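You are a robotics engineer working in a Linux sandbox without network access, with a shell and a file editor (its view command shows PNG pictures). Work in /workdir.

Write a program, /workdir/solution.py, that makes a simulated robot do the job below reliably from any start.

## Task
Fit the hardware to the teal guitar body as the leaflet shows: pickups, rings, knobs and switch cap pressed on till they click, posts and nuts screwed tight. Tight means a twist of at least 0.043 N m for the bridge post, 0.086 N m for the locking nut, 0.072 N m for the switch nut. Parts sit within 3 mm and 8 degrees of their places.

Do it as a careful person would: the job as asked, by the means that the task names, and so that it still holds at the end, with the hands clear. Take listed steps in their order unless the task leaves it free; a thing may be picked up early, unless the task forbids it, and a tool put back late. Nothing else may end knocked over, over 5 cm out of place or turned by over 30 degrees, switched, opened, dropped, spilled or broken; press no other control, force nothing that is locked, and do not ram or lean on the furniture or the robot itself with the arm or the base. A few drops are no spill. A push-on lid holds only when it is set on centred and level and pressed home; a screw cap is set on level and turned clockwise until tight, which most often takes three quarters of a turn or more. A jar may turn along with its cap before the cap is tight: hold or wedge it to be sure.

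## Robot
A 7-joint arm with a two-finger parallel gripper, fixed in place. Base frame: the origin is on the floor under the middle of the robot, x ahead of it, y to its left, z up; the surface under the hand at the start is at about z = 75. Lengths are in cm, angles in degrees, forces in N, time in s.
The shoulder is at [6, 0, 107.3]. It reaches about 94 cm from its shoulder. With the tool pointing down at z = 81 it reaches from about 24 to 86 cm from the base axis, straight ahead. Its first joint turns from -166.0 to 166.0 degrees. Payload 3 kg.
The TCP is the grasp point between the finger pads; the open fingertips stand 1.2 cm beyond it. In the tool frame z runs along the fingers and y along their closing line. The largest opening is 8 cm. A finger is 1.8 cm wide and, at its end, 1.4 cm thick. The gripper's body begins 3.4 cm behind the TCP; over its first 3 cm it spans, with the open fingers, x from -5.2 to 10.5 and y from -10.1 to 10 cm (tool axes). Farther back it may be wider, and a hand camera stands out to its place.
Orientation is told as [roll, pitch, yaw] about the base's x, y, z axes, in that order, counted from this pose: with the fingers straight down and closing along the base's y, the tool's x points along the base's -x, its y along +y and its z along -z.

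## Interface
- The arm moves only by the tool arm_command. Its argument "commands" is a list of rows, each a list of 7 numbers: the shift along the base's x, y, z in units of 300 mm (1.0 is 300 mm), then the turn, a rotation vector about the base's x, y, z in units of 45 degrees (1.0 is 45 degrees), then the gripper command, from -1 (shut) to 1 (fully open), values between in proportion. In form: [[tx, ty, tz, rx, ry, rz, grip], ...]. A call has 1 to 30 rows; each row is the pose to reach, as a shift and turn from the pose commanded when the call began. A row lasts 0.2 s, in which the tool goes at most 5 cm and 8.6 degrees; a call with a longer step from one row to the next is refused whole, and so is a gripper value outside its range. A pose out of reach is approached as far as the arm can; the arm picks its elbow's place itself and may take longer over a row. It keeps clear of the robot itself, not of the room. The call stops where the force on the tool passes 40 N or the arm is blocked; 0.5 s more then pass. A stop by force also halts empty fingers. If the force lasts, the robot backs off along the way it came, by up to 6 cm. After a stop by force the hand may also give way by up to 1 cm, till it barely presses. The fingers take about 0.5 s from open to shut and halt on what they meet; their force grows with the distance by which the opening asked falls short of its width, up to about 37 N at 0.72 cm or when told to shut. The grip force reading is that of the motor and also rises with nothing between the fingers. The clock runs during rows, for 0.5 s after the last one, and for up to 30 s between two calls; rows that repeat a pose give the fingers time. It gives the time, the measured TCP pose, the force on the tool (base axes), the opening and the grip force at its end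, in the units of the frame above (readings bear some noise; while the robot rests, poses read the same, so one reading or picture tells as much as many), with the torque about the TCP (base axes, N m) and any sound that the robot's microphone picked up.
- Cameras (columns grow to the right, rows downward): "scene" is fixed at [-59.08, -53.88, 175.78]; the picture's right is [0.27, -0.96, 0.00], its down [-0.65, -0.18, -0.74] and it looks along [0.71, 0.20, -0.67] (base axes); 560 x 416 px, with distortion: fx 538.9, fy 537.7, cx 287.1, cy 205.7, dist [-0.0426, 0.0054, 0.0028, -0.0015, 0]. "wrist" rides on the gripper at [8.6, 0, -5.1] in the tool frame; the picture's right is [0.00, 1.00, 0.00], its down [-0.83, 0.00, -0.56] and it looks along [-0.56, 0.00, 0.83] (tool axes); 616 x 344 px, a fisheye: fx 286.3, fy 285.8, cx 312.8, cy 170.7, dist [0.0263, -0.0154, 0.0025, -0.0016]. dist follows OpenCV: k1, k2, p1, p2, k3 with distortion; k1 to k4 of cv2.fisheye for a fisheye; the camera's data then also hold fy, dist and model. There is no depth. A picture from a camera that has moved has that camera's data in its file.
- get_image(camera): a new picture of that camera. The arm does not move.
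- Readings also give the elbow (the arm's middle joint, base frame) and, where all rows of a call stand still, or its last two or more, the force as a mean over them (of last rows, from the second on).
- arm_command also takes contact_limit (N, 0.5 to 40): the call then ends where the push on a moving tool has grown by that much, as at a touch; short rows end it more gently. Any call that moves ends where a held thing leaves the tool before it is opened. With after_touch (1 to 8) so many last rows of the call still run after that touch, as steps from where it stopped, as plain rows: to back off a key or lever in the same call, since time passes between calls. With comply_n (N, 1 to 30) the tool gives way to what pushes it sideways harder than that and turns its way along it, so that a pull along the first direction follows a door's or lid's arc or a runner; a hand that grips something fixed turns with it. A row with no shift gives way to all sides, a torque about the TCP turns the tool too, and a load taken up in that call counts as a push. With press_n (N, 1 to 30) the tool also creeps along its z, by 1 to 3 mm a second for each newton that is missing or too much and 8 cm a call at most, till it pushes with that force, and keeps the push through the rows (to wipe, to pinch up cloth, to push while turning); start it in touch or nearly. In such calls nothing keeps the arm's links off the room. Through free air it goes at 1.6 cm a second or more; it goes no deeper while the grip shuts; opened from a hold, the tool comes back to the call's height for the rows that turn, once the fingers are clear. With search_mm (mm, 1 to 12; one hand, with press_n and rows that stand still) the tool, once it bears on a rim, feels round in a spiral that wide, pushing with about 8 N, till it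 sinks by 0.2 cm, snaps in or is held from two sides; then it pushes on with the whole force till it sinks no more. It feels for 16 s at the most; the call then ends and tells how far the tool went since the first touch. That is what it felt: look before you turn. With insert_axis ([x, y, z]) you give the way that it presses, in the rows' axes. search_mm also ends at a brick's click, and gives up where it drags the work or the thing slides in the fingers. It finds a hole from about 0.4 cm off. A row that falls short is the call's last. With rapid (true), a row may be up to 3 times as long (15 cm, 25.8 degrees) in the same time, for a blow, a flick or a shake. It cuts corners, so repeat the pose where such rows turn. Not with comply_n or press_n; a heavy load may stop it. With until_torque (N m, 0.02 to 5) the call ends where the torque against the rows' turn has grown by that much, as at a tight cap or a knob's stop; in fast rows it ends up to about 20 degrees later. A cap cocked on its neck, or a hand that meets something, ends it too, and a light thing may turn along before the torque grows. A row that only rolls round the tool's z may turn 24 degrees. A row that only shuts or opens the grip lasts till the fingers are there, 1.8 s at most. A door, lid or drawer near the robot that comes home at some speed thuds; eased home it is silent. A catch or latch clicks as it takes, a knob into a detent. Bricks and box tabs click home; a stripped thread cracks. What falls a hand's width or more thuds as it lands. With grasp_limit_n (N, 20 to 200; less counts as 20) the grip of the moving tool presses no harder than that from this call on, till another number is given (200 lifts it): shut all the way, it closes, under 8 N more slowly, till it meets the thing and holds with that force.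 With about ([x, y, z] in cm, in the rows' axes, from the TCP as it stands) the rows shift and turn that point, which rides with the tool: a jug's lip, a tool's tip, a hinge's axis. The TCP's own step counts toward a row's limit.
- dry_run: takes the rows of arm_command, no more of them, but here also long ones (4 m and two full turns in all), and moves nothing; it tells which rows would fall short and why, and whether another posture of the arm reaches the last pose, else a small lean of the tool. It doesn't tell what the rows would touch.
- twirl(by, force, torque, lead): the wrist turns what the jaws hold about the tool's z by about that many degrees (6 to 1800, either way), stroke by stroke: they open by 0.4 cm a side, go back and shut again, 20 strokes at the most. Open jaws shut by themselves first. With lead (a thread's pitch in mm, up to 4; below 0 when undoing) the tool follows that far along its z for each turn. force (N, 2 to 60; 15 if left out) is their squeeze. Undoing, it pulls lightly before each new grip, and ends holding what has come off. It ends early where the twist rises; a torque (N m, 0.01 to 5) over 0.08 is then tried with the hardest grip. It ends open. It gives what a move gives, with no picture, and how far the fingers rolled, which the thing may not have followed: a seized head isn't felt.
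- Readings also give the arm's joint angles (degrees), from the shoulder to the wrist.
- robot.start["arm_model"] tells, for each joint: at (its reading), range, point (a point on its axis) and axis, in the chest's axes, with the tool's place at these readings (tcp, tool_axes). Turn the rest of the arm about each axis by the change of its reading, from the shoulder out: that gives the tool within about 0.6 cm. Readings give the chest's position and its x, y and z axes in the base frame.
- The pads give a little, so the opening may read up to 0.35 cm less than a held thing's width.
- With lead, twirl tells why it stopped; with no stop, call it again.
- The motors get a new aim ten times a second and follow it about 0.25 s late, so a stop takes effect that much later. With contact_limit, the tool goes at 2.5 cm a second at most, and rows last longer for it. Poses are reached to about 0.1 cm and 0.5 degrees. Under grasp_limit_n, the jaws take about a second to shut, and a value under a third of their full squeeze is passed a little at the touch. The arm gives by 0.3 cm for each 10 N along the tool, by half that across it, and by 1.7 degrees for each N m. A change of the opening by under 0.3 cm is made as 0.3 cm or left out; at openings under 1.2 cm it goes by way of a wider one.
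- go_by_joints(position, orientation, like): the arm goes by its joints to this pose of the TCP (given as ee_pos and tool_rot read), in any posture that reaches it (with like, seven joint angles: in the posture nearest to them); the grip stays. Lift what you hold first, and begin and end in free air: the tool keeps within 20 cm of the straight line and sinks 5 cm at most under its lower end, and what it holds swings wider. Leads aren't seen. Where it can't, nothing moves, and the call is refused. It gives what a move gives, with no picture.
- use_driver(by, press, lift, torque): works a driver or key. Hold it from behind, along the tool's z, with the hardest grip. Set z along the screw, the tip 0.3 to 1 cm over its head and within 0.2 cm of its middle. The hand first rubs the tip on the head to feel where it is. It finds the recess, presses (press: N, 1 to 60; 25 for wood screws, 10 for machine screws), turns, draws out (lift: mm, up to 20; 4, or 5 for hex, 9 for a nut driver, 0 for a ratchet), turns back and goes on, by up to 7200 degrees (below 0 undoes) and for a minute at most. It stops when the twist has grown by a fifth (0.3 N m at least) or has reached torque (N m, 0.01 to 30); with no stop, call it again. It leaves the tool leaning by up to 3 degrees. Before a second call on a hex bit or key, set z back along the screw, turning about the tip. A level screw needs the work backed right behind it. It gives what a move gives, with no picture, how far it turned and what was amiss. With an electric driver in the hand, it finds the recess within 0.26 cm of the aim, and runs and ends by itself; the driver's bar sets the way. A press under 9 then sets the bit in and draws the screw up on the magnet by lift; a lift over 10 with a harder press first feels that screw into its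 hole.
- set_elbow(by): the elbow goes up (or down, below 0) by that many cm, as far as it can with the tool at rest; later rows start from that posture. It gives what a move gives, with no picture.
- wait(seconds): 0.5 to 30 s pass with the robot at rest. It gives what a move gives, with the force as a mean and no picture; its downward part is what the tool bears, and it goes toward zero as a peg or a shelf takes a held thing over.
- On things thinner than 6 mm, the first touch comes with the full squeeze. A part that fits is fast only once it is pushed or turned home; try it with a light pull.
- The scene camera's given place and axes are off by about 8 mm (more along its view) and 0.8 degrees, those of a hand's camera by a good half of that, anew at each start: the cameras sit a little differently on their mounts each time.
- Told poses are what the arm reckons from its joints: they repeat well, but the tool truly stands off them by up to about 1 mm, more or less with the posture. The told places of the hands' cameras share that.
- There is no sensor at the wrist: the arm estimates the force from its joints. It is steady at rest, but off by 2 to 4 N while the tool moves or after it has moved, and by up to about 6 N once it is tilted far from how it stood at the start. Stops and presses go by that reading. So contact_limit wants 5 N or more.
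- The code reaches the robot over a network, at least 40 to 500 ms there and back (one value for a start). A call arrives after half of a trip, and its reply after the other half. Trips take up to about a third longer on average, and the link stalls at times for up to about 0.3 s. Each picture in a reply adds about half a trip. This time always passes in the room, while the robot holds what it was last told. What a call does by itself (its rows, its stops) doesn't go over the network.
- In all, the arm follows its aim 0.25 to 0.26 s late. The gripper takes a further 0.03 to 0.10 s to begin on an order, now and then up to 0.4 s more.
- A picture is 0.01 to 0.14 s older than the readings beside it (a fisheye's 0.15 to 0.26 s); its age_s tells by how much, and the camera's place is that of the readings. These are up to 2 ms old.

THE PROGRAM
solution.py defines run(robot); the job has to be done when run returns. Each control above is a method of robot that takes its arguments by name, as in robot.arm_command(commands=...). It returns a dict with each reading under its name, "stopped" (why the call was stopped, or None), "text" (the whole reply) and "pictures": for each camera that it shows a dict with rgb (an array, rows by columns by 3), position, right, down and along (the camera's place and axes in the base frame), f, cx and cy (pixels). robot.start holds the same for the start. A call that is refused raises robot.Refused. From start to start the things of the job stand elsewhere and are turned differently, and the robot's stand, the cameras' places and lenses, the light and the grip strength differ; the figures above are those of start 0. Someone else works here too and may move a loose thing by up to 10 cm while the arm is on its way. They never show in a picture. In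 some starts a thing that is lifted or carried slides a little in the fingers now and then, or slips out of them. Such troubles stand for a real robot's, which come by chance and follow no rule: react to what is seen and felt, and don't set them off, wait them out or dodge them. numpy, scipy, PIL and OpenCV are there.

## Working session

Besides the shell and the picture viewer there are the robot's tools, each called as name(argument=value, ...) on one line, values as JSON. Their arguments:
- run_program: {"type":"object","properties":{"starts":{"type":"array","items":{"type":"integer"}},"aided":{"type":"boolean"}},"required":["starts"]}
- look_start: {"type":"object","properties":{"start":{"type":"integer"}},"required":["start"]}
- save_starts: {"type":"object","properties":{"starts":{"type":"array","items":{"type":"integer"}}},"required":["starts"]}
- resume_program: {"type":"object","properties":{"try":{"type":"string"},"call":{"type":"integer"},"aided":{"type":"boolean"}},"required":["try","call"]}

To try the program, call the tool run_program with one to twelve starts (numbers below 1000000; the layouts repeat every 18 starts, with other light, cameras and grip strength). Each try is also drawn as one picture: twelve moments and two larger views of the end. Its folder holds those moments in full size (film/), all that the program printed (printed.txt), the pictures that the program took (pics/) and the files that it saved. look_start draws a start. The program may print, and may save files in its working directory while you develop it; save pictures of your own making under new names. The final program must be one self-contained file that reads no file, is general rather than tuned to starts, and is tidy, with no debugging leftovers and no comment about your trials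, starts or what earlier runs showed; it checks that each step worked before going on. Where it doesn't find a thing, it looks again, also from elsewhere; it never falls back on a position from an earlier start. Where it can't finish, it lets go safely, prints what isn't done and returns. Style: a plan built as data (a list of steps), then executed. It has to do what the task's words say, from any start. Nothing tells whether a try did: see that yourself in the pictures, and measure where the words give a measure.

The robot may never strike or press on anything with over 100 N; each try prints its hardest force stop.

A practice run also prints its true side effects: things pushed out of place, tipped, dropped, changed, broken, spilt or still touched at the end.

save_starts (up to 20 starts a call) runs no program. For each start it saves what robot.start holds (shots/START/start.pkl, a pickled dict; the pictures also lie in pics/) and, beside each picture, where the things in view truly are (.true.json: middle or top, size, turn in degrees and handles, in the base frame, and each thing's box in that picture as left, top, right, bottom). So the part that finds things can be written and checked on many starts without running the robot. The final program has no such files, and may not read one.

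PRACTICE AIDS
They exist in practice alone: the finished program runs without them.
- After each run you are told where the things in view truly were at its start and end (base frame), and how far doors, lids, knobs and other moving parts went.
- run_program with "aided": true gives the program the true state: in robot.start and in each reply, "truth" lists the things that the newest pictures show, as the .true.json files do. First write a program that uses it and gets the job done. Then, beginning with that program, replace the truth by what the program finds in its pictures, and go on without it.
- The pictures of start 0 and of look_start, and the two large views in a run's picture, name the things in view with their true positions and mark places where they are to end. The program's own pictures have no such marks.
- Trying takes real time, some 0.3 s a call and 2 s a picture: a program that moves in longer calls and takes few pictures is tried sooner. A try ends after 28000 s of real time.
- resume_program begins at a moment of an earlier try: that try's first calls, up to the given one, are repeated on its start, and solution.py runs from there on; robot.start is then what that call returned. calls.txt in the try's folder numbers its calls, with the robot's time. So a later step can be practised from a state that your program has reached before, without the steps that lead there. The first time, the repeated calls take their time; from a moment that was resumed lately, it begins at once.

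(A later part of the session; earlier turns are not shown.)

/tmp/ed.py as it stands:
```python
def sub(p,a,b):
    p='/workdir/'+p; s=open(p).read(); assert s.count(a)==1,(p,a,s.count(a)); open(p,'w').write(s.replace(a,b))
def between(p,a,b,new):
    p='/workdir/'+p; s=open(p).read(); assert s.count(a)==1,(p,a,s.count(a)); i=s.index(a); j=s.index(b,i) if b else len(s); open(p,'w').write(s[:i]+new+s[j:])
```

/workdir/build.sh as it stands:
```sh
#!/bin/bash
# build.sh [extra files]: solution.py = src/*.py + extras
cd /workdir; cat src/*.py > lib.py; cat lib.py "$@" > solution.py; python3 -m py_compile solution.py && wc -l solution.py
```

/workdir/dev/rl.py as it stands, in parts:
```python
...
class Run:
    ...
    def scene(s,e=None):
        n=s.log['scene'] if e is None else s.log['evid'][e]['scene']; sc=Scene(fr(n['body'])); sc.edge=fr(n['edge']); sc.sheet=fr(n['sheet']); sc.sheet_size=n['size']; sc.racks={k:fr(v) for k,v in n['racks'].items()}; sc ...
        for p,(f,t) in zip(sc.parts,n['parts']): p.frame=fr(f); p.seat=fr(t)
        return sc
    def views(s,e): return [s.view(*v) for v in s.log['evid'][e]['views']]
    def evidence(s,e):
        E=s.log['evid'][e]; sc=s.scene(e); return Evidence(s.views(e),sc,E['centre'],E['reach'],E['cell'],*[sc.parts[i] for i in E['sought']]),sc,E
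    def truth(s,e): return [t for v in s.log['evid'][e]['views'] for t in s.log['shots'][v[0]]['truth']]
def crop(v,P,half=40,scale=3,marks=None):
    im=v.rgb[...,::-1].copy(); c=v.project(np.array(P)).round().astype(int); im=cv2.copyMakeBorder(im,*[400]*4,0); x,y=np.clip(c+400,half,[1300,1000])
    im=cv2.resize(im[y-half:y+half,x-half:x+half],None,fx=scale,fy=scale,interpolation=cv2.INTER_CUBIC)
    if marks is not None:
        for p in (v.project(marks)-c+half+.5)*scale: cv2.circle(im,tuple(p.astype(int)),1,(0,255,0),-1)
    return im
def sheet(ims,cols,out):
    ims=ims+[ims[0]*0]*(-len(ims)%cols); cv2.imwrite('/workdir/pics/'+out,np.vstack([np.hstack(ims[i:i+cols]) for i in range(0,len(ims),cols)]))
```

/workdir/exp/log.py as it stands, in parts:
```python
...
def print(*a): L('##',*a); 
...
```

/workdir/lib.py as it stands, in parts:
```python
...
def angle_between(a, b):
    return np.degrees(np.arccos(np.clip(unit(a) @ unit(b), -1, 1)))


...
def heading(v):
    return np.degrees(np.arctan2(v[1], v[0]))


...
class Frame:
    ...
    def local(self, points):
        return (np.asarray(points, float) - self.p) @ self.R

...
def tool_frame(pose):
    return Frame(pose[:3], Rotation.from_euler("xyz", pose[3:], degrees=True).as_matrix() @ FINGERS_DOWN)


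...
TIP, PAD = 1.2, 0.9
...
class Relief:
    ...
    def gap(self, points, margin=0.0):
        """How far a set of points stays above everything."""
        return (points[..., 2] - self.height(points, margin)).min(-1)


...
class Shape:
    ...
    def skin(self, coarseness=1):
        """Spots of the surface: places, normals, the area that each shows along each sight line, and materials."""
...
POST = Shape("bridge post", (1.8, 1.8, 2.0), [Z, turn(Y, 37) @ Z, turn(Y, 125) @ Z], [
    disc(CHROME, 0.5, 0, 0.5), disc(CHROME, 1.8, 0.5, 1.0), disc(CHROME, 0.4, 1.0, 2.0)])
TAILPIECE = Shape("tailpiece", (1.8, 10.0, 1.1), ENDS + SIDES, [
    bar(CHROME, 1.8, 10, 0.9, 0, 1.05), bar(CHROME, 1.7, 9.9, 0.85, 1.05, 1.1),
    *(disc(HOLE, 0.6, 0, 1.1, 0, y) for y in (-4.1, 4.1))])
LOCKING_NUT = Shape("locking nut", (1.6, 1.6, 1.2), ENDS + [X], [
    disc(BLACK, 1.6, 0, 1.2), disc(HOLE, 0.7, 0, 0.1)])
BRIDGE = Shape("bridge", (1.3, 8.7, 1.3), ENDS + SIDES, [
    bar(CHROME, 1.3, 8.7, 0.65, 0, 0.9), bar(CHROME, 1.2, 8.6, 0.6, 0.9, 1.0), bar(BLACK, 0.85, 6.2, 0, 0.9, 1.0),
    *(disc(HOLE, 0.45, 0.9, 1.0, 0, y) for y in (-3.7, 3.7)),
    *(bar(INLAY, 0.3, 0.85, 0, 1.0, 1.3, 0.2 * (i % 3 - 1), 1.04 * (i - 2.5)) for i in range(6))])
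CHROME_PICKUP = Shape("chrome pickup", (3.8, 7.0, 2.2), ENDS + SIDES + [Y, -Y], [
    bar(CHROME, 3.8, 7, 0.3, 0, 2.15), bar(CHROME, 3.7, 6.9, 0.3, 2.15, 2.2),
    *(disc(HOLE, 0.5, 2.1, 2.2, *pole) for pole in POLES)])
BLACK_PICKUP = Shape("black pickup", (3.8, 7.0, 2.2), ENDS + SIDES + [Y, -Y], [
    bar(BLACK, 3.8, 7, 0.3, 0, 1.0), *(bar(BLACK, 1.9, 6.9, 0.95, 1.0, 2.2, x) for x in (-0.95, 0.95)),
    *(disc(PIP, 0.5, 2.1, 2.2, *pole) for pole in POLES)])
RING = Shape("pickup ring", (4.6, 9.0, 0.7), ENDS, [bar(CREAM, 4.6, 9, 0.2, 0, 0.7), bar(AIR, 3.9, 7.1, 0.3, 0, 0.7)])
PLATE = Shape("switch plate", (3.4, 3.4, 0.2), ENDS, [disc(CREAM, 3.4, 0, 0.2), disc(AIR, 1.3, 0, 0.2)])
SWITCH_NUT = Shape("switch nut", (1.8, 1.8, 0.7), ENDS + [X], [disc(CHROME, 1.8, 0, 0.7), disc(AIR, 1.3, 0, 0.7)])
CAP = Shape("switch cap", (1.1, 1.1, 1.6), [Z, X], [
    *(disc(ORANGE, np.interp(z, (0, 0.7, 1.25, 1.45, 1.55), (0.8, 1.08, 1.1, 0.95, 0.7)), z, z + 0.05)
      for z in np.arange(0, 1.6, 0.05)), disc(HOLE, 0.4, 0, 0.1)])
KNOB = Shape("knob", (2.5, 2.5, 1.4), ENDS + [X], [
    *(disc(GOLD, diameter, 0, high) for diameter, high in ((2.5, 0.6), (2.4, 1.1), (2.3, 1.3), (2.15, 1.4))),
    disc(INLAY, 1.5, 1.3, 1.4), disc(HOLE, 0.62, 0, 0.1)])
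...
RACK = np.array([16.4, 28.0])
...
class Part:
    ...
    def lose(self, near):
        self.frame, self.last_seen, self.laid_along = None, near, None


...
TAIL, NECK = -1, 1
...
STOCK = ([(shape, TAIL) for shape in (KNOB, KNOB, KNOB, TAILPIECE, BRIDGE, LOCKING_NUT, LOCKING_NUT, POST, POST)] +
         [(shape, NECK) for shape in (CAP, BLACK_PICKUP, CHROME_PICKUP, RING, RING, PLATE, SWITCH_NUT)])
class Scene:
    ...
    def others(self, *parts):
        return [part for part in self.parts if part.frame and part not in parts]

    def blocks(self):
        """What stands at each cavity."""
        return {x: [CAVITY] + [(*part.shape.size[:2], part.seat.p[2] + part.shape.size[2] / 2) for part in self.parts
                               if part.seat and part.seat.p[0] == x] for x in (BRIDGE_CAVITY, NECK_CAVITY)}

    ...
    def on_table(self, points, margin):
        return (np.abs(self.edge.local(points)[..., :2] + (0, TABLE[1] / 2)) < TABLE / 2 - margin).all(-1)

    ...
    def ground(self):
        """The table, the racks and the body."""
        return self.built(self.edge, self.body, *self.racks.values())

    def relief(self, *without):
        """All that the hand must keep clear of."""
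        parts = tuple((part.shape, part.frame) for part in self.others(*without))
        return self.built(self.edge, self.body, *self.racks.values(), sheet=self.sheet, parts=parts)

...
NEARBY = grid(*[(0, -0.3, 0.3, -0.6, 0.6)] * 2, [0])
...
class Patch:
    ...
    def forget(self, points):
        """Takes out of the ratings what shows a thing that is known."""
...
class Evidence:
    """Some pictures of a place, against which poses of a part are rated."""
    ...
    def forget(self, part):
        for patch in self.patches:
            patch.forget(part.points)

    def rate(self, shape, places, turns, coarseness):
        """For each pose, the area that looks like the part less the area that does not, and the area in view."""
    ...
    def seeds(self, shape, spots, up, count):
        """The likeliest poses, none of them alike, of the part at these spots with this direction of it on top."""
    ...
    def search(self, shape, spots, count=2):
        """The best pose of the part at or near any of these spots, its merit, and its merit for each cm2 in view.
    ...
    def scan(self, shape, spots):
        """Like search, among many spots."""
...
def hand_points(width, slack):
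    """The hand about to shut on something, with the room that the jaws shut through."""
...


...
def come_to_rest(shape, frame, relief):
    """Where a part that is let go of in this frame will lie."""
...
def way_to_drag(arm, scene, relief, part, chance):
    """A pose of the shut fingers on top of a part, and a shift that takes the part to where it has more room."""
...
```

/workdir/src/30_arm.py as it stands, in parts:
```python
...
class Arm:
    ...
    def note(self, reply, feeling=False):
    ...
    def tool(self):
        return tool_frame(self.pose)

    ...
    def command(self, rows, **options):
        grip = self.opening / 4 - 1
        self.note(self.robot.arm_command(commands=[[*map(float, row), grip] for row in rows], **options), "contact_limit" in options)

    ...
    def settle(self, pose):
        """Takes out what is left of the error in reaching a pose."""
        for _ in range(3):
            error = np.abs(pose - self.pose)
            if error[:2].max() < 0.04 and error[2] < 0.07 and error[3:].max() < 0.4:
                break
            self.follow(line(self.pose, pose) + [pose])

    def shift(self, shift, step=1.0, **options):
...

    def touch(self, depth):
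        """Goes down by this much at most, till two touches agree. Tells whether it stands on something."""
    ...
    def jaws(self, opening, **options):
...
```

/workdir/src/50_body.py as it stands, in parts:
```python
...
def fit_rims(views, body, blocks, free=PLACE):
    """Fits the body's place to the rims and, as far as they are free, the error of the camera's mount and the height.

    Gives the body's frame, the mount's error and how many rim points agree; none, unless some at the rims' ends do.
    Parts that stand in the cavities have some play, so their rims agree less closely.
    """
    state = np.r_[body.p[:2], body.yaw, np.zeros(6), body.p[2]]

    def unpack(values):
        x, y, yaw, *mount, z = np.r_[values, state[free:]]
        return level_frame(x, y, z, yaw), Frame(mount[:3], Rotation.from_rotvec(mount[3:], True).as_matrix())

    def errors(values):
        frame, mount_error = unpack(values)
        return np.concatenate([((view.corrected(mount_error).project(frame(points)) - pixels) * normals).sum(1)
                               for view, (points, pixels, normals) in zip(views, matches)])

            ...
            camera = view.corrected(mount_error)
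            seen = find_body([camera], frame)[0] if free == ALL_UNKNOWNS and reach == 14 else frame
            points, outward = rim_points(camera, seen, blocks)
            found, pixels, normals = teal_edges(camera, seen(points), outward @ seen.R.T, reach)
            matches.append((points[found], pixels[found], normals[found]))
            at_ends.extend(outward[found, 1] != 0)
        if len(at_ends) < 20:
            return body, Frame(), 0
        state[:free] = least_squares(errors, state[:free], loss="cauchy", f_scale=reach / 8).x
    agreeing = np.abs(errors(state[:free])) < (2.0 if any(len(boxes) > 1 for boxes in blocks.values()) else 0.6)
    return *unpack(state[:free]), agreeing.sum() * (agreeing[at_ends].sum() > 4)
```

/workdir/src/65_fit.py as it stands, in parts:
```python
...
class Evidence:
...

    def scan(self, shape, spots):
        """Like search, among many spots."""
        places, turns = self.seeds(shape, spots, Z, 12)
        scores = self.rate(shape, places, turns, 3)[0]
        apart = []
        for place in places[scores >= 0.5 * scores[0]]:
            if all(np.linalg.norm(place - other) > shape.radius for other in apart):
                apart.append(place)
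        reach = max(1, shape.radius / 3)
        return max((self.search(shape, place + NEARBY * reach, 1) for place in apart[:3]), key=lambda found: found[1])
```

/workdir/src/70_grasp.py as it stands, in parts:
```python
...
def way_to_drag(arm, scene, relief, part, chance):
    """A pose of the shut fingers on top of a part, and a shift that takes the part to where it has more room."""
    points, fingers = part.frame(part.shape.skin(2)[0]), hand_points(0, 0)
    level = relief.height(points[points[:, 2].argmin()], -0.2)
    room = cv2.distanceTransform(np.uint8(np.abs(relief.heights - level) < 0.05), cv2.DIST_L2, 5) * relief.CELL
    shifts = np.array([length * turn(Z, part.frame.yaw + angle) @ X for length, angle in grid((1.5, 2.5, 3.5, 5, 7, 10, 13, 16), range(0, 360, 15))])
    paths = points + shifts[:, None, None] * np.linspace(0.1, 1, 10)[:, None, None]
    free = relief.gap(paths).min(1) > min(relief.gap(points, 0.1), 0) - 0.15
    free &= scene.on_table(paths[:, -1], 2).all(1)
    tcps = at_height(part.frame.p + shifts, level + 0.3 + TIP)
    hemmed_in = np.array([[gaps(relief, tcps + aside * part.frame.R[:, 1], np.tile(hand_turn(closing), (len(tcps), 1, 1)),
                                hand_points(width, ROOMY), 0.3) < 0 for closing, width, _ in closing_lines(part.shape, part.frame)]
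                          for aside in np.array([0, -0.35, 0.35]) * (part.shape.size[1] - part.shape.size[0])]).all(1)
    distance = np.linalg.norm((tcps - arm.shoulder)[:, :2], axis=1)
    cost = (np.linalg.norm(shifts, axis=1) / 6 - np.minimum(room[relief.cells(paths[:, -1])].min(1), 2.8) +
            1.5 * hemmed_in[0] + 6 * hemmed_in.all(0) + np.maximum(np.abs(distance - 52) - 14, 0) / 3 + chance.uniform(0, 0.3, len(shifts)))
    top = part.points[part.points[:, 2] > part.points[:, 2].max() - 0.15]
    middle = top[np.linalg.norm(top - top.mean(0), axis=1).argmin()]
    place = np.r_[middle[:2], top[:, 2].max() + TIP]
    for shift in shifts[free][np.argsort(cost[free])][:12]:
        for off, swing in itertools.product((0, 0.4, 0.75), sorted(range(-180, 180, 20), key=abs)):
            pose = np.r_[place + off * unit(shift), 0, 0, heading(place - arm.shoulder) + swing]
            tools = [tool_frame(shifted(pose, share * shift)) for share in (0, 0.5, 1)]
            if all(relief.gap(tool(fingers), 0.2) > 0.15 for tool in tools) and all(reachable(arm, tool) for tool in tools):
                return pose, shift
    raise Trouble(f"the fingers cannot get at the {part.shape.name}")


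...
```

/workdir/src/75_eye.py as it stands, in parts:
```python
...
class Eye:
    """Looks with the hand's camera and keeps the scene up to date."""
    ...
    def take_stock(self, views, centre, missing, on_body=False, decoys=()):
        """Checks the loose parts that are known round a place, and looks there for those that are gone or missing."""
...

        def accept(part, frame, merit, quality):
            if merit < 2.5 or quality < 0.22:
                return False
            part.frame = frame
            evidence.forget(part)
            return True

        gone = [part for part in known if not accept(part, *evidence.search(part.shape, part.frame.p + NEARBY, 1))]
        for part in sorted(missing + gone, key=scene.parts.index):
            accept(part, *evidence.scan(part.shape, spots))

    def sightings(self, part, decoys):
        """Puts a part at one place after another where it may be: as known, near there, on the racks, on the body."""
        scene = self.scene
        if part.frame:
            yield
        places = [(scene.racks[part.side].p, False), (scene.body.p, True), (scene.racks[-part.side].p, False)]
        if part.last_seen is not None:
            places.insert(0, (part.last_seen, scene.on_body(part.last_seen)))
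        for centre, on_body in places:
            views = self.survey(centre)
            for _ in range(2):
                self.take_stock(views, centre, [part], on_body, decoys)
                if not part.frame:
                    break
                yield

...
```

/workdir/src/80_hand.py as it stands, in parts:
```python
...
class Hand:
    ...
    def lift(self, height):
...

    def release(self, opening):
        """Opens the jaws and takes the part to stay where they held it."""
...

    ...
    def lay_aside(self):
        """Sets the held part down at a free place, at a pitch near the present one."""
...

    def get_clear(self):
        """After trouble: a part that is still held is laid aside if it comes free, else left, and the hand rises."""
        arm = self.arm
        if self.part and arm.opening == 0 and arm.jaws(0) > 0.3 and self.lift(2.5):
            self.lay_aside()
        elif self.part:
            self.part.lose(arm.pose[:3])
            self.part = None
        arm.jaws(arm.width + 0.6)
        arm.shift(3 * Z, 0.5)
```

```bash
cd /tmp; cat > e6.py <<'E'
from ed import *
B='src/50_body.py'
sub(B,'''    state = np.r_[body.p[:2], body.yaw, np.zeros(6), body.p[2]]
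''','''    state = np.r_[body.p[:2], body.yaw, np.zeros(6), body.p[2]]
    play = 1.5 * any(len(boxes) > 1 for boxes in blocks.values())
''')
sub(B,'f_scale=reach / 8).x','f_scale=reach / 8 + play).x')
sub(B,'< (2.0 if any(len(boxes) > 1 for boxes in blocks.values()) else 0.6)','< 0.6 + play')
E_='src/75_eye.py'
between(E_,'        def accept(part, frame, merit, quality):','    def sightings(','''        def accept(part, frame, merit, quality):
            """A find goes to the part, or to a like-sized one that is also sought and fits there better."""
            if merit < 2.5 or quality < 0.22:
                return False
            rivals = {other.shape: other for other in sought if other.shape is not part.shape and
                      abs(other.shape.radius - part.shape.radius) < 0.7 and other not in found}
            finds = [(part, frame, merit)] + [(other, *evidence.search(other.shape, frame.p + NEARBY, 1)[:2]) for other in rivals.values()]
            owner, owner.frame, _ = max(finds, key=lambda find: find[2])
            evidence.forget(owner)
            found.append(owner)
            return True

        sought, found = list(missing), []
        for part in known:
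            frame = part.frame
            if accept(part, *evidence.search(part.shape, frame.p + NEARBY, 1)) and part not in found:
                part.lose(frame.p)
        sought = sorted(missing + known, key=scene.parts.index)
        for part in sought:
            while part not in found and accept(part, *evidence.scan(part.shape, spots)):
                pass

''')
H='src/80_hand.py'
between(H,'    def get_clear(self):','XXXX','') if 0 else None
E
python3 e6.py; cat /tmp/ed.py; cd /workdir; ./build.sh; sed -n '/def take_stock/,/def sightings/p' src/75_eye.py; cd dev; cat > t10.py <<'E'
from rl import *
NM={POST:'bridge post',TAILPIECE:'tailpiece',LOCKING_NUT:'locking nut',BRIDGE:'bridge',CHROME_PICKUP:'chrome pickup',BLACK_PICKUP:'black pickup',RING:'pickup ring',PLATE:'switch plate',SWITCH_NUT:'switch nut',CAP:'switch cap',KNOB:'control knob'}
for run,st in eval(sys.argv[1]):
    R=Run(run,st); sc=R.scene(0); eye=Eye.__new__(Eye); eye.scene=sc; t0=time.time(); out=[]
    for e,side in ((0,NECK),(1,TAIL)):
        ps=[p for p in sc.parts if p.side==side]; eye.take_stock(R.views(e),sc.racks[side].p,ps); T=R.truth(e)
        for p in ps:
            if not p.frame: out.append('MISSING '+p.shape.name); continue
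            d=[np.linalg.norm(t['centre']-p.frame.p) for t in T if t['name']==NM[p.shape]]
            if not d or min(d)>.7: out.append('%s %s off %.1f'%(p.shape.name,p.frame.p.round(1),min(d,default=99)))
    print(run,st,'%ds'%(time.time()-t0),out,flush=True)
E
export OMP_NUM_THREADS=1; (python3 t10.py "[(22,s) for s in range(36,42)]" > /tmp/a.txt 2>&1 & python3 t10.py "[(22,s) for s in range(42,48)]" > /tmp/b.txt 2>&1; wait); cat /tmp/a.txt /tmp/b.txt
```

```text
def sub(p,a,b):
    p='/workdir/'+p; s=open(p).read(); assert s.count(a)==1,(p,a,s.count(a)); open(p,'w').write(s.replace(a,b))
def between(p,a,b,new):
    p='/workdir/'+p; s=open(p).read(); assert s.count(a)==1,(p,a,s.count(a)); i=s.index(a); j=s.index(b,i) if b else len(s); open(p,'w').write(s[:i]+new+s[j:])
2045 solution.py
    def take_stock(self, views, centre, missing, on_body=False, decoys=()):
        """Checks the loose parts that are known round a place, and looks there for those that are gone or missing."""
        scene = self.scene
        centre = np.r_[centre[:2], scene.table + (BODY_THICKNESS if on_body else RACK_HEIGHT) + 0.3]
        known = [part for part in scene.others() if not part.seat and np.linalg.norm(part.frame.p - centre) < 17]
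        evidence = Evidence(views, scene, centre, 24, 0.1, *known)
        for decoy in decoys:
            evidence.forget(decoy)
        spots = disc_of_spots(centre, 22, 0.5)
        spots = spots[scene.on_table(spots, 0) & (evidence.relief.height(spots) < scene.table + 7) & (on_body | ~scene.on_body(spots))]

        def accept(part, frame, merit, quality):
            """A find goes to the part, or to a like-sized one that is also sought and fits there better."""
            if merit < 2.5 or quality < 0.22:
                return False
            rivals = {other.shape: other for other in sought if other.shape is not part.shape and
                      abs(other.shape.radius - part.shape.radius) < 0.7 and other not in found}
            finds = [(part, frame, merit)] + [(other, *evidence.search(other.shape, frame.p + NEARBY, 1)[:2]) for other in rivals.values()]
            owner, owner.frame, _ = max(finds, key=lambda find: find[2])
            evidence.forget(owner)
            found.append(owner)
            return True

        sought, found = list(missing), []
        for part in known:
            frame = part.frame
            if accept(part, *evidence.search(part.shape, frame.p + NEARBY, 1)) and part not in found:
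                part.lose(frame.p)
        sought = sorted(missing + known, key=scene.parts.index)
        for part in sought:
            while part not in found and accept(part, *evidence.scan(part.shape, spots)):
                pass

    def sightings(self, part, decoys):
22 36 48s []
22 37 43s []
22 38 47s []
22 39 46s ['knob [60.4 -8.7 75.8] off 9.0']
22 40 44s ['knob [ 40.3 -17.2  76.2] off 22.3']
22 41 44s []
22 42 51s ['knob [50.3 19.4 76.4] off 11.4']
22 43 46s ['knob [ 66.6 -29.7  76.3] off 17.3', 'MISSING bridge post']
22 44 43s ['knob [ 34.5 -29.   76.9] off 15.3']
22 45 47s []
22 46 49s ['knob [ 33.5 -27.4  76.3] off 8.8']
22 47 41s []
```

```bash
cd /workdir; grep "stock" runs/022_start43/log.txt | cut -c1-160 | head -5; cd dev; cat > t11.py <<'E'
from rl import *
R=Run(22,43); ev,sc,E=R.evidence(1); ims=[]
for t in {tuple(t['centre']):t for t in R.truth(1) if t['name'] in('bridge post','locking nut')}.values():
    print(t['name'],t['centre'],t['tilt'],[(s.name[:9],round(r[1],1),round(r[2],2)) for s in (POST,LOCKING_NUT) for r in [ev.search(s,np.array(t['centre'])+NEARBY,1)]])
    if t['name']=='bridge post': ims+=[crop(v,t['centre'],25,3) for v in R.views(1)]
sheet(ims,6,'q2.png')
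E
OMP_NUM_THREADS=1 python3 t11.py
```

```text
    66   stock e0 [33. -0. -3.] 6 views; sought 7 missing ['knob', 'knob', 'knob', 'tailpiece', 'bridge', 'locking nut', 'locking nut', 'bridge post', 'bridge p
    66   stock e1 [-32.  -4.  -3.] 6 views; sought 9 missing ['bridge post']
   276   stock e3 [-32.  -4.  -3.] 6 views; sought [('bridge post', True)] missing []
bridge post [51.8, -15.0, 77.1] 0 [('bridge po', np.float64(11.0), np.float64(0.71)), ('locking n', np.float64(4.5), np.float64(0.29))]
bridge post [40.4, -16.8, 75.7] 125 [('bridge po', np.float64(5.2), np.float64(0.51)), ('locking n', np.float64(0.5), np.float64(0.05))]
locking nut [38.6, -29.5, 75.6] 0 [('bridge po', np.float64(5.3), np.float64(0.53)), ('locking n', np.float64(9.4), np.float64(0.89))]
locking nut [44.7, -12.9, 76.7] 0 [('bridge po', np.float64(8.7), np.float64(0.54)), ('locking n', np.float64(12.2), np.float64(0.76))]
```

```bash
cd /workdir/dev; cat > t12.py <<'E'
from rl import *
R=Run(22,43); sc=R.scene(1); eye=Eye.__new__(Eye); eye.scene=sc
old=Evidence.scan
def scan(self,shape,spots):
    if shape is POST:
        places,turns=self.seeds(shape,spots,Z,12); sc_=self.rate(shape,places,turns,3)[0]
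        for p,s in zip(places,sc_): r=self.search(shape,p+NEARBY,1); print(p.round(1),round(s,1),round(r[1],1),round(r[2],2))
        print()
    return old(self,shape,spots)
Evidence.scan=scan
eye.take_stock(R.views(1),sc.racks[TAIL].p,[p for p in sc.parts if p.side==TAIL])
E
OMP_NUM_THREADS=1 python3 t12.py | tail -14
```

```text
[ 48.9 -38.5  76. ] 3.5 1.4 0.12
[ 48.4 -37.5  76. ] 3.1 1.4 0.12
[ 47.4 -36.   76. ] 2.9 1.5 0.13
[ 54.4 -29.5  76. ] 2.8 0.4 0.03
[ 40.9 -16.5  76. ] 2.8 5.2 0.5
[ 48.9 -39.5  76. ] 2.7 1.4 0.12
[ 49.4 -36.5  76. ] 2.7 0.2 0.01
[ 49.4 -37.5  76. ] 2.7 1.3 0.11
[ 49.9 -38.5  76. ] 2.7 1.4 0.11
[ 47.4 -37.   76. ] 2.5 1.6 0.14
[ 47.9 -38.5  76. ] 2.5 1.4 0.11
[ 54.9 -32.5  76. ] 2.5 -4.0 -0.24
```

```bash
cd /tmp; cat > e7.py <<'E'
from ed import *
between('src/65_fit.py','    def scan(self, shape, spots):',None,'''    def scan(self, shape, spots):
        """Like search, among many spots. It goes on to less likely places as long as there is no good find."""
        places, turns = self.seeds(shape, spots, Z, 30)
        scores = self.rate(shape, places, turns, 3)[0]
        tried, best = [], (None, -np.inf, 0)
        for place, score in zip(places, scores):
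            if len(tried) == 8 or (best[2] > 0.5 and (len(tried) > 2 or score < 0.5 * scores[0])):
                break
            if all(np.linalg.norm(place - other) > shape.radius for other in tried):
                tried.append(place)
                best = max(best, self.search(shape, place + NEARBY * max(1, shape.radius / 3), 1), key=lambda find: find[1])
        return best
''')
between('src/75_eye.py','        def accept(part, frame, merit, quality):','    def sightings(','''        def accept(part, frame, merit, quality):
            """A find goes to the part, or to a like-sized one that is sought and fits there better."""
            if merit < 2.5 or quality < 0.22:
                return False
            rivals = {other.shape: other for other in sought if 0 < abs(other.shape.radius - part.shape.radius) < 0.7}
            finds = [(part, frame, merit)] + [(other, *evidence.search(shape, frame.p + NEARBY, 1)[:2]) for shape, other in rivals.items()]
            owner, frame, _ = max(finds, key=lambda find: find[2])
            part.frame, owner.frame = None, frame
            evidence.forget(owner)
            sought.remove(owner)
            return True

        sought = list(missing)
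        for part in known:
            sought.append(part)
            accept(part, *evidence.search(part.shape, part.frame.p + NEARBY, 1))
        for part in sorted(sought, key=scene.parts.index):
            while part in sought and accept(part, *evidence.scan(part.shape, spots)):
                pass

''')
between('src/80_hand.py','    def get_clear(self):',None,'''    def get_clear(self):
        """After trouble: a part that is still held is laid aside if it comes free, else left, and the hand rises."""
        arm = self.arm
        if self.part and arm.opening == 0 and arm.jaws(0) > 0.3 and self.lift(2.5):
            self.lay_aside()
        self.let_go()

    def let_go(self):
        """Leaves a part where it is; one that is held in the air is first lowered onto what is under it."""
        arm, part = self.arm, self.part
        if part:
            height = self.scene.relief().gap(arm.tool(self.load))
            if height > 0.3 and arm.opening == 0 and arm.width > 0.3:
                arm.shift(-max(height - 1.5, 0) * Z, 0.5, contact_limit=6)
                height *= not arm.touch(3)
            self.release(0)
            if height > 1:
                part.lose(part.frame.p)
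        arm.jaws(arm.width + 0.6)
        arm.shift(3 * Z, 0.5)
''')
sub('src/85_fitting.py','''        for _ in range(3):
            try:
                return self.hand.get_clear()
''','''        for way_out in [self.hand.get_clear] * 3 + [self.hand.let_go] * 2:
            try:
                return way_out()
''')
sub('src/30_arm.py','''        self.note(self.robot.arm_command(commands=[[*map(float, row), grip] for row in rows], **options), "contact_limit" in options)''',
'''        reply = self.robot.arm_command(commands=[[*map(float, row), grip] for row in rows], **options)
        self.note(reply, feeling="contact_limit" in options or "press_n" in options)''')
E
python3 e7.py; cd /workdir; ./build.sh; cd dev; python3 -c "
from rl import *
print(sorted((round(s.radius,2),s.name) for s in {s for s,_ in STOCK}))"; cat > t13.py <<'E'
from rl import *
R=Run(22,40); arm=R.arm()
for e in (26,28,30,32):
    ev,sc,E=R.evidence(e); part=sc.parts[E['sought'][0]]; F=ev.search(CAP,E['centre']+NEARBY)[0]; part.frame=F; rel=sc.relief(part)
    rested=come_to_rest(CAP,F,sc.ground()); print(sc.racks[NECK].local(F.p),F.p[2]-sc.table,sc.racks[NECK].R.T@F.up,rested.p[2]-F.p[2],RACK/2)
    part.frame=rested if angle_between(rested.up, F.up) < 1 and abs(rested.p[2] - F.p[2]) < 0.25 else F
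    points=part.frame(CAP.skin(2)[0]); print(' level',rel.height(points[points[:, 2].argmin()], -0.2),rel.gap(points,.1),rel.gap(points))
    try: print(way_to_drag(arm,sc,rel,part,np.random.default_rng(0)))
    except Trouble as t: print(t)
E
OMP_NUM_THREADS=1 python3 t13.py
```

```text
2056 solution.py
[(np.float64(1.12), 'switch cap'), (np.float64(1.28), 'locking nut'), (np.float64(1.32), 'switch nut'), (np.float64(1.62), 'bridge post'), (np.float64(1.9), 'knob'), (np.float64(2.41), 'switch plate'), (np.float64(4.13), 'black pickup'), (np.float64(4.13), 'chrome pickup'), (np.float64(4.45), 'bridge'), (np.float64(5.07), 'pickup ring'), (np.float64(5.11), 'tailpiece')]
[-8.68 10.   -0.5 ] 0.6020583376606226 [-0.12  0.99  0.  ] -0.052062159449917544 [ 8.2 14. ]
 level 75.025986 -0.9375059149740395 -0.8250054301260121
the fingers cannot get at the switch cap
[-8.69 10.   -0.5 ] 0.5992977708479117 [-0.13  0.99  0.  ] -0.049301590059016576 [ 8.2 14. ]
 level 75.025986 -0.9375058995136669 -0.8250054119330628
(array([41.08, 32.19, 77.33,  0.  ,  0.  , 83.2 ]), array([ 0. , -3.5,  0. ]))
[-8.7 10.  -0.5] 0.6002762787115614 [-0.12  0.99  0.  ] -0.05028009973565872 [ 8.2 14. ]
 level 75.025986 -0.9375059103544743 -0.7125059110856995
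the fingers cannot get at the switch cap
[-8.69 10.   -0.5 ] 0.6040697130886343 [-0.14  0.99  0.  ] -0.05407353087285571 [ 8.2 14. ]
 level 75.025986 -0.9375058910822816 -0.7125058865781568
the fingers cannot get at the switch cap
```

```bash
cd /tmp; cat > e8.py <<'E'
from ed import *
sub('src/75_eye.py','''            rivals = {other.shape: other for other in sought if 0 < abs(other.shape.radius - part.shape.radius) < 0.7}
''','''            rivals = {other.shape: other for other in sought if abs(other.shape.radius - part.shape.radius) < 0.7}
            del rivals[part.shape]
''')
G='src/70_grasp.py'
sub(G,'''    free &= scene.on_table(paths[:, -1], 2).all(1)''','''    free &= (relief.gap(paths[:, -1]) > -0.2) & scene.on_table(paths[:, -1], 2).all(1)''')
sub(G,'[np.argsort(cost[free])][:12]:','[np.argsort(cost[free])][:40]:')
E
python3 e8.py; cd /workdir; ./build.sh; cd dev; export OMP_NUM_THREADS=1; python3 t13.py | grep -v "level\|14\. ";  (python3 t10.py "[(22,s) for s in (38,43,44,45)]" > /tmp/a.txt 2>&1 & python3 plan1.py "[3,7,10,16,13]" > /tmp/b.txt 2>&1; wait); cat /tmp/a.txt; cut -c1-150 /tmp/b.txt
```

```text
2057 solution.py
the fingers cannot get at the switch cap
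(array([41.08, 32.19, 77.33,  0.  ,  0.  , 83.2 ]), array([ 0. , -3.5,  0. ]))
the fingers cannot get at the switch cap
the fingers cannot get at the switch cap
22 38 52s []
22 43 54s ['knob [ 66.6 -29.7  76.3] off 17.3']
22 44 45s ['knob [ 34.5 -29.   76.9] off 15.3']
22 45 46s []
3 31s [0, 0, 0] bridge 89DRAG2.5 90(0>0 w1.3)TOPPLE 0DRAG3.5; blackP 0(-7>-7 w3.8); scap 90(0>0 w1.6) 90(51>-27 w1.1); knob 31(31>0 w2.5); knob 179(0>
7 6s [0, 0, 0] post 37DRAG2.5 37(31>-3 w1.8); bridge 0(3>3 w1.3); chromeP 17(0>-11 w7.0); blackP 20(0>-19 w7.0); scap 89(51>-27 w1.1); knob 40(39>0 w2
10 9s [0, 0, 0] tailpiece 0DRAG1.5 0DRAG1.5 0DRAG10.0 0(0>0 w1.8); bridge 16(11>0 w1.3); chromeP 26(0>0 w3.8); blackP 17(-7>-15 w3.8); scap 89(-27>51 
16 5s [0, 0, 0] post 124(-23>51 w1.8) 36(31>-3 w1.8); tailpiece 12(0>-11 w1.8); bridge 0DRAG3.5; scap 89(-27>51 w1.1); knob 41(-3>35 w2.5)
13 24s [0, 0, 0] post 44(-3>39 w1.8); post 124(-23>51 w1.8) 36(-7>27 w1.8); locking nut 0(0>0 w1.6); locking nut 0(0>0 w1.6); bridge 179(-7>-7 w1.3)TO
```

```bash
cd /workdir/dev; cat >> t13.py <<'E'
relief=rel; top = part.points[part.points[:, 2] > part.points[:, 2].max() - 0.15]
middle = top[np.linalg.norm(top - top.mean(0), axis=1).argmin()]; place = np.r_[middle[:2], top[:, 2].max() + TIP]; fingers=hand_points(0,0); rk=sc.racks[NECK]
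print(rk.local(place),[(p.shape.name,rk.local(p.frame.p).round(1)) for p in sc.others(part) if np.linalg.norm(p.frame.p-place)<12])
for off in (0.4,.75,.9,1.1):
    g=[relief.gap(tool_frame(np.r_[place-off*rk.R[:,0],0,0,heading(place-arm.shoulder)+s])(fingers),.2) for s in range(-180,180,20)]; print(off,np.array(g))
E
python3 t13.py | tail -5
```

```text
[-8.63 10.08  1.2 ] []
0.4 [-0. -0. -0. -0. -0. -0. -0. -0. -0. -0. -0. -0. -0. -0. -0. -0. -0. -0.]
0.75 [-0. -0. -0. -0. -0. -0. -0. -0. -0. -0. -0. -0. -0. -0. -0. -0. -0. -0.]
0.9 [-0.  -0.   1.1 -0.  -0.  -0.  -0.  -0.  -0.  -0.  -0.   1.1 -0.  -0.  -0.  -0.  -0.  -0. ]
1.1 [-0.  -0.   1.1 -0.  -0.  -0.  -0.  -0.  -0.  -0.  -0.   1.1 -0.  -0.  -0.  -0.  -0.  -0. ]
```

```bash
cd /tmp; cat > e9.py <<'E'
from ed import *
G='src/70_grasp.py'
sub(G,'for shift in shifts[free][np.argsort(cost[free])][:40]:','for least_gap, shift in itertools.product((0.15, -0.1), shifts[free][np.argsort(cost[free])][:20]):')
sub(G,'relief.gap(tool(fingers), 0.2) > 0.15 for','relief.gap(tool(fingers), 0.2) > least_gap for')
sub(G,'itertools.product((0, 0.4, 0.75), sorted(','itertools.product((0, 0.4, 0.75) if least_gap > 0 else (0,), sorted(')
E
python3 e9.py; cd /workdir; ./build.sh exp/log.py; cd dev; export OMP_NUM_THREADS=1; python3 t13.py | grep -v "level\|14\. " | head -4
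```

```text
2158 solution.py
(array([41.08, 33.11, 77.33,  0.  ,  0.  , 43.35]), array([ 0. , -3.5,  0. ]))
(array([41.08, 32.19, 77.33,  0.  ,  0.  , 83.2 ]), array([ 0. , -3.5,  0. ]))
(array([41.07, 33.08, 77.33,  0.  ,  0.  , 43.33]), array([ 0. , -3.5,  0. ]))
(array([41.07, 33.09, 77.33,  0.  ,  0.  , 43.33]), array([ 0. , -3.5,  0. ]))
```

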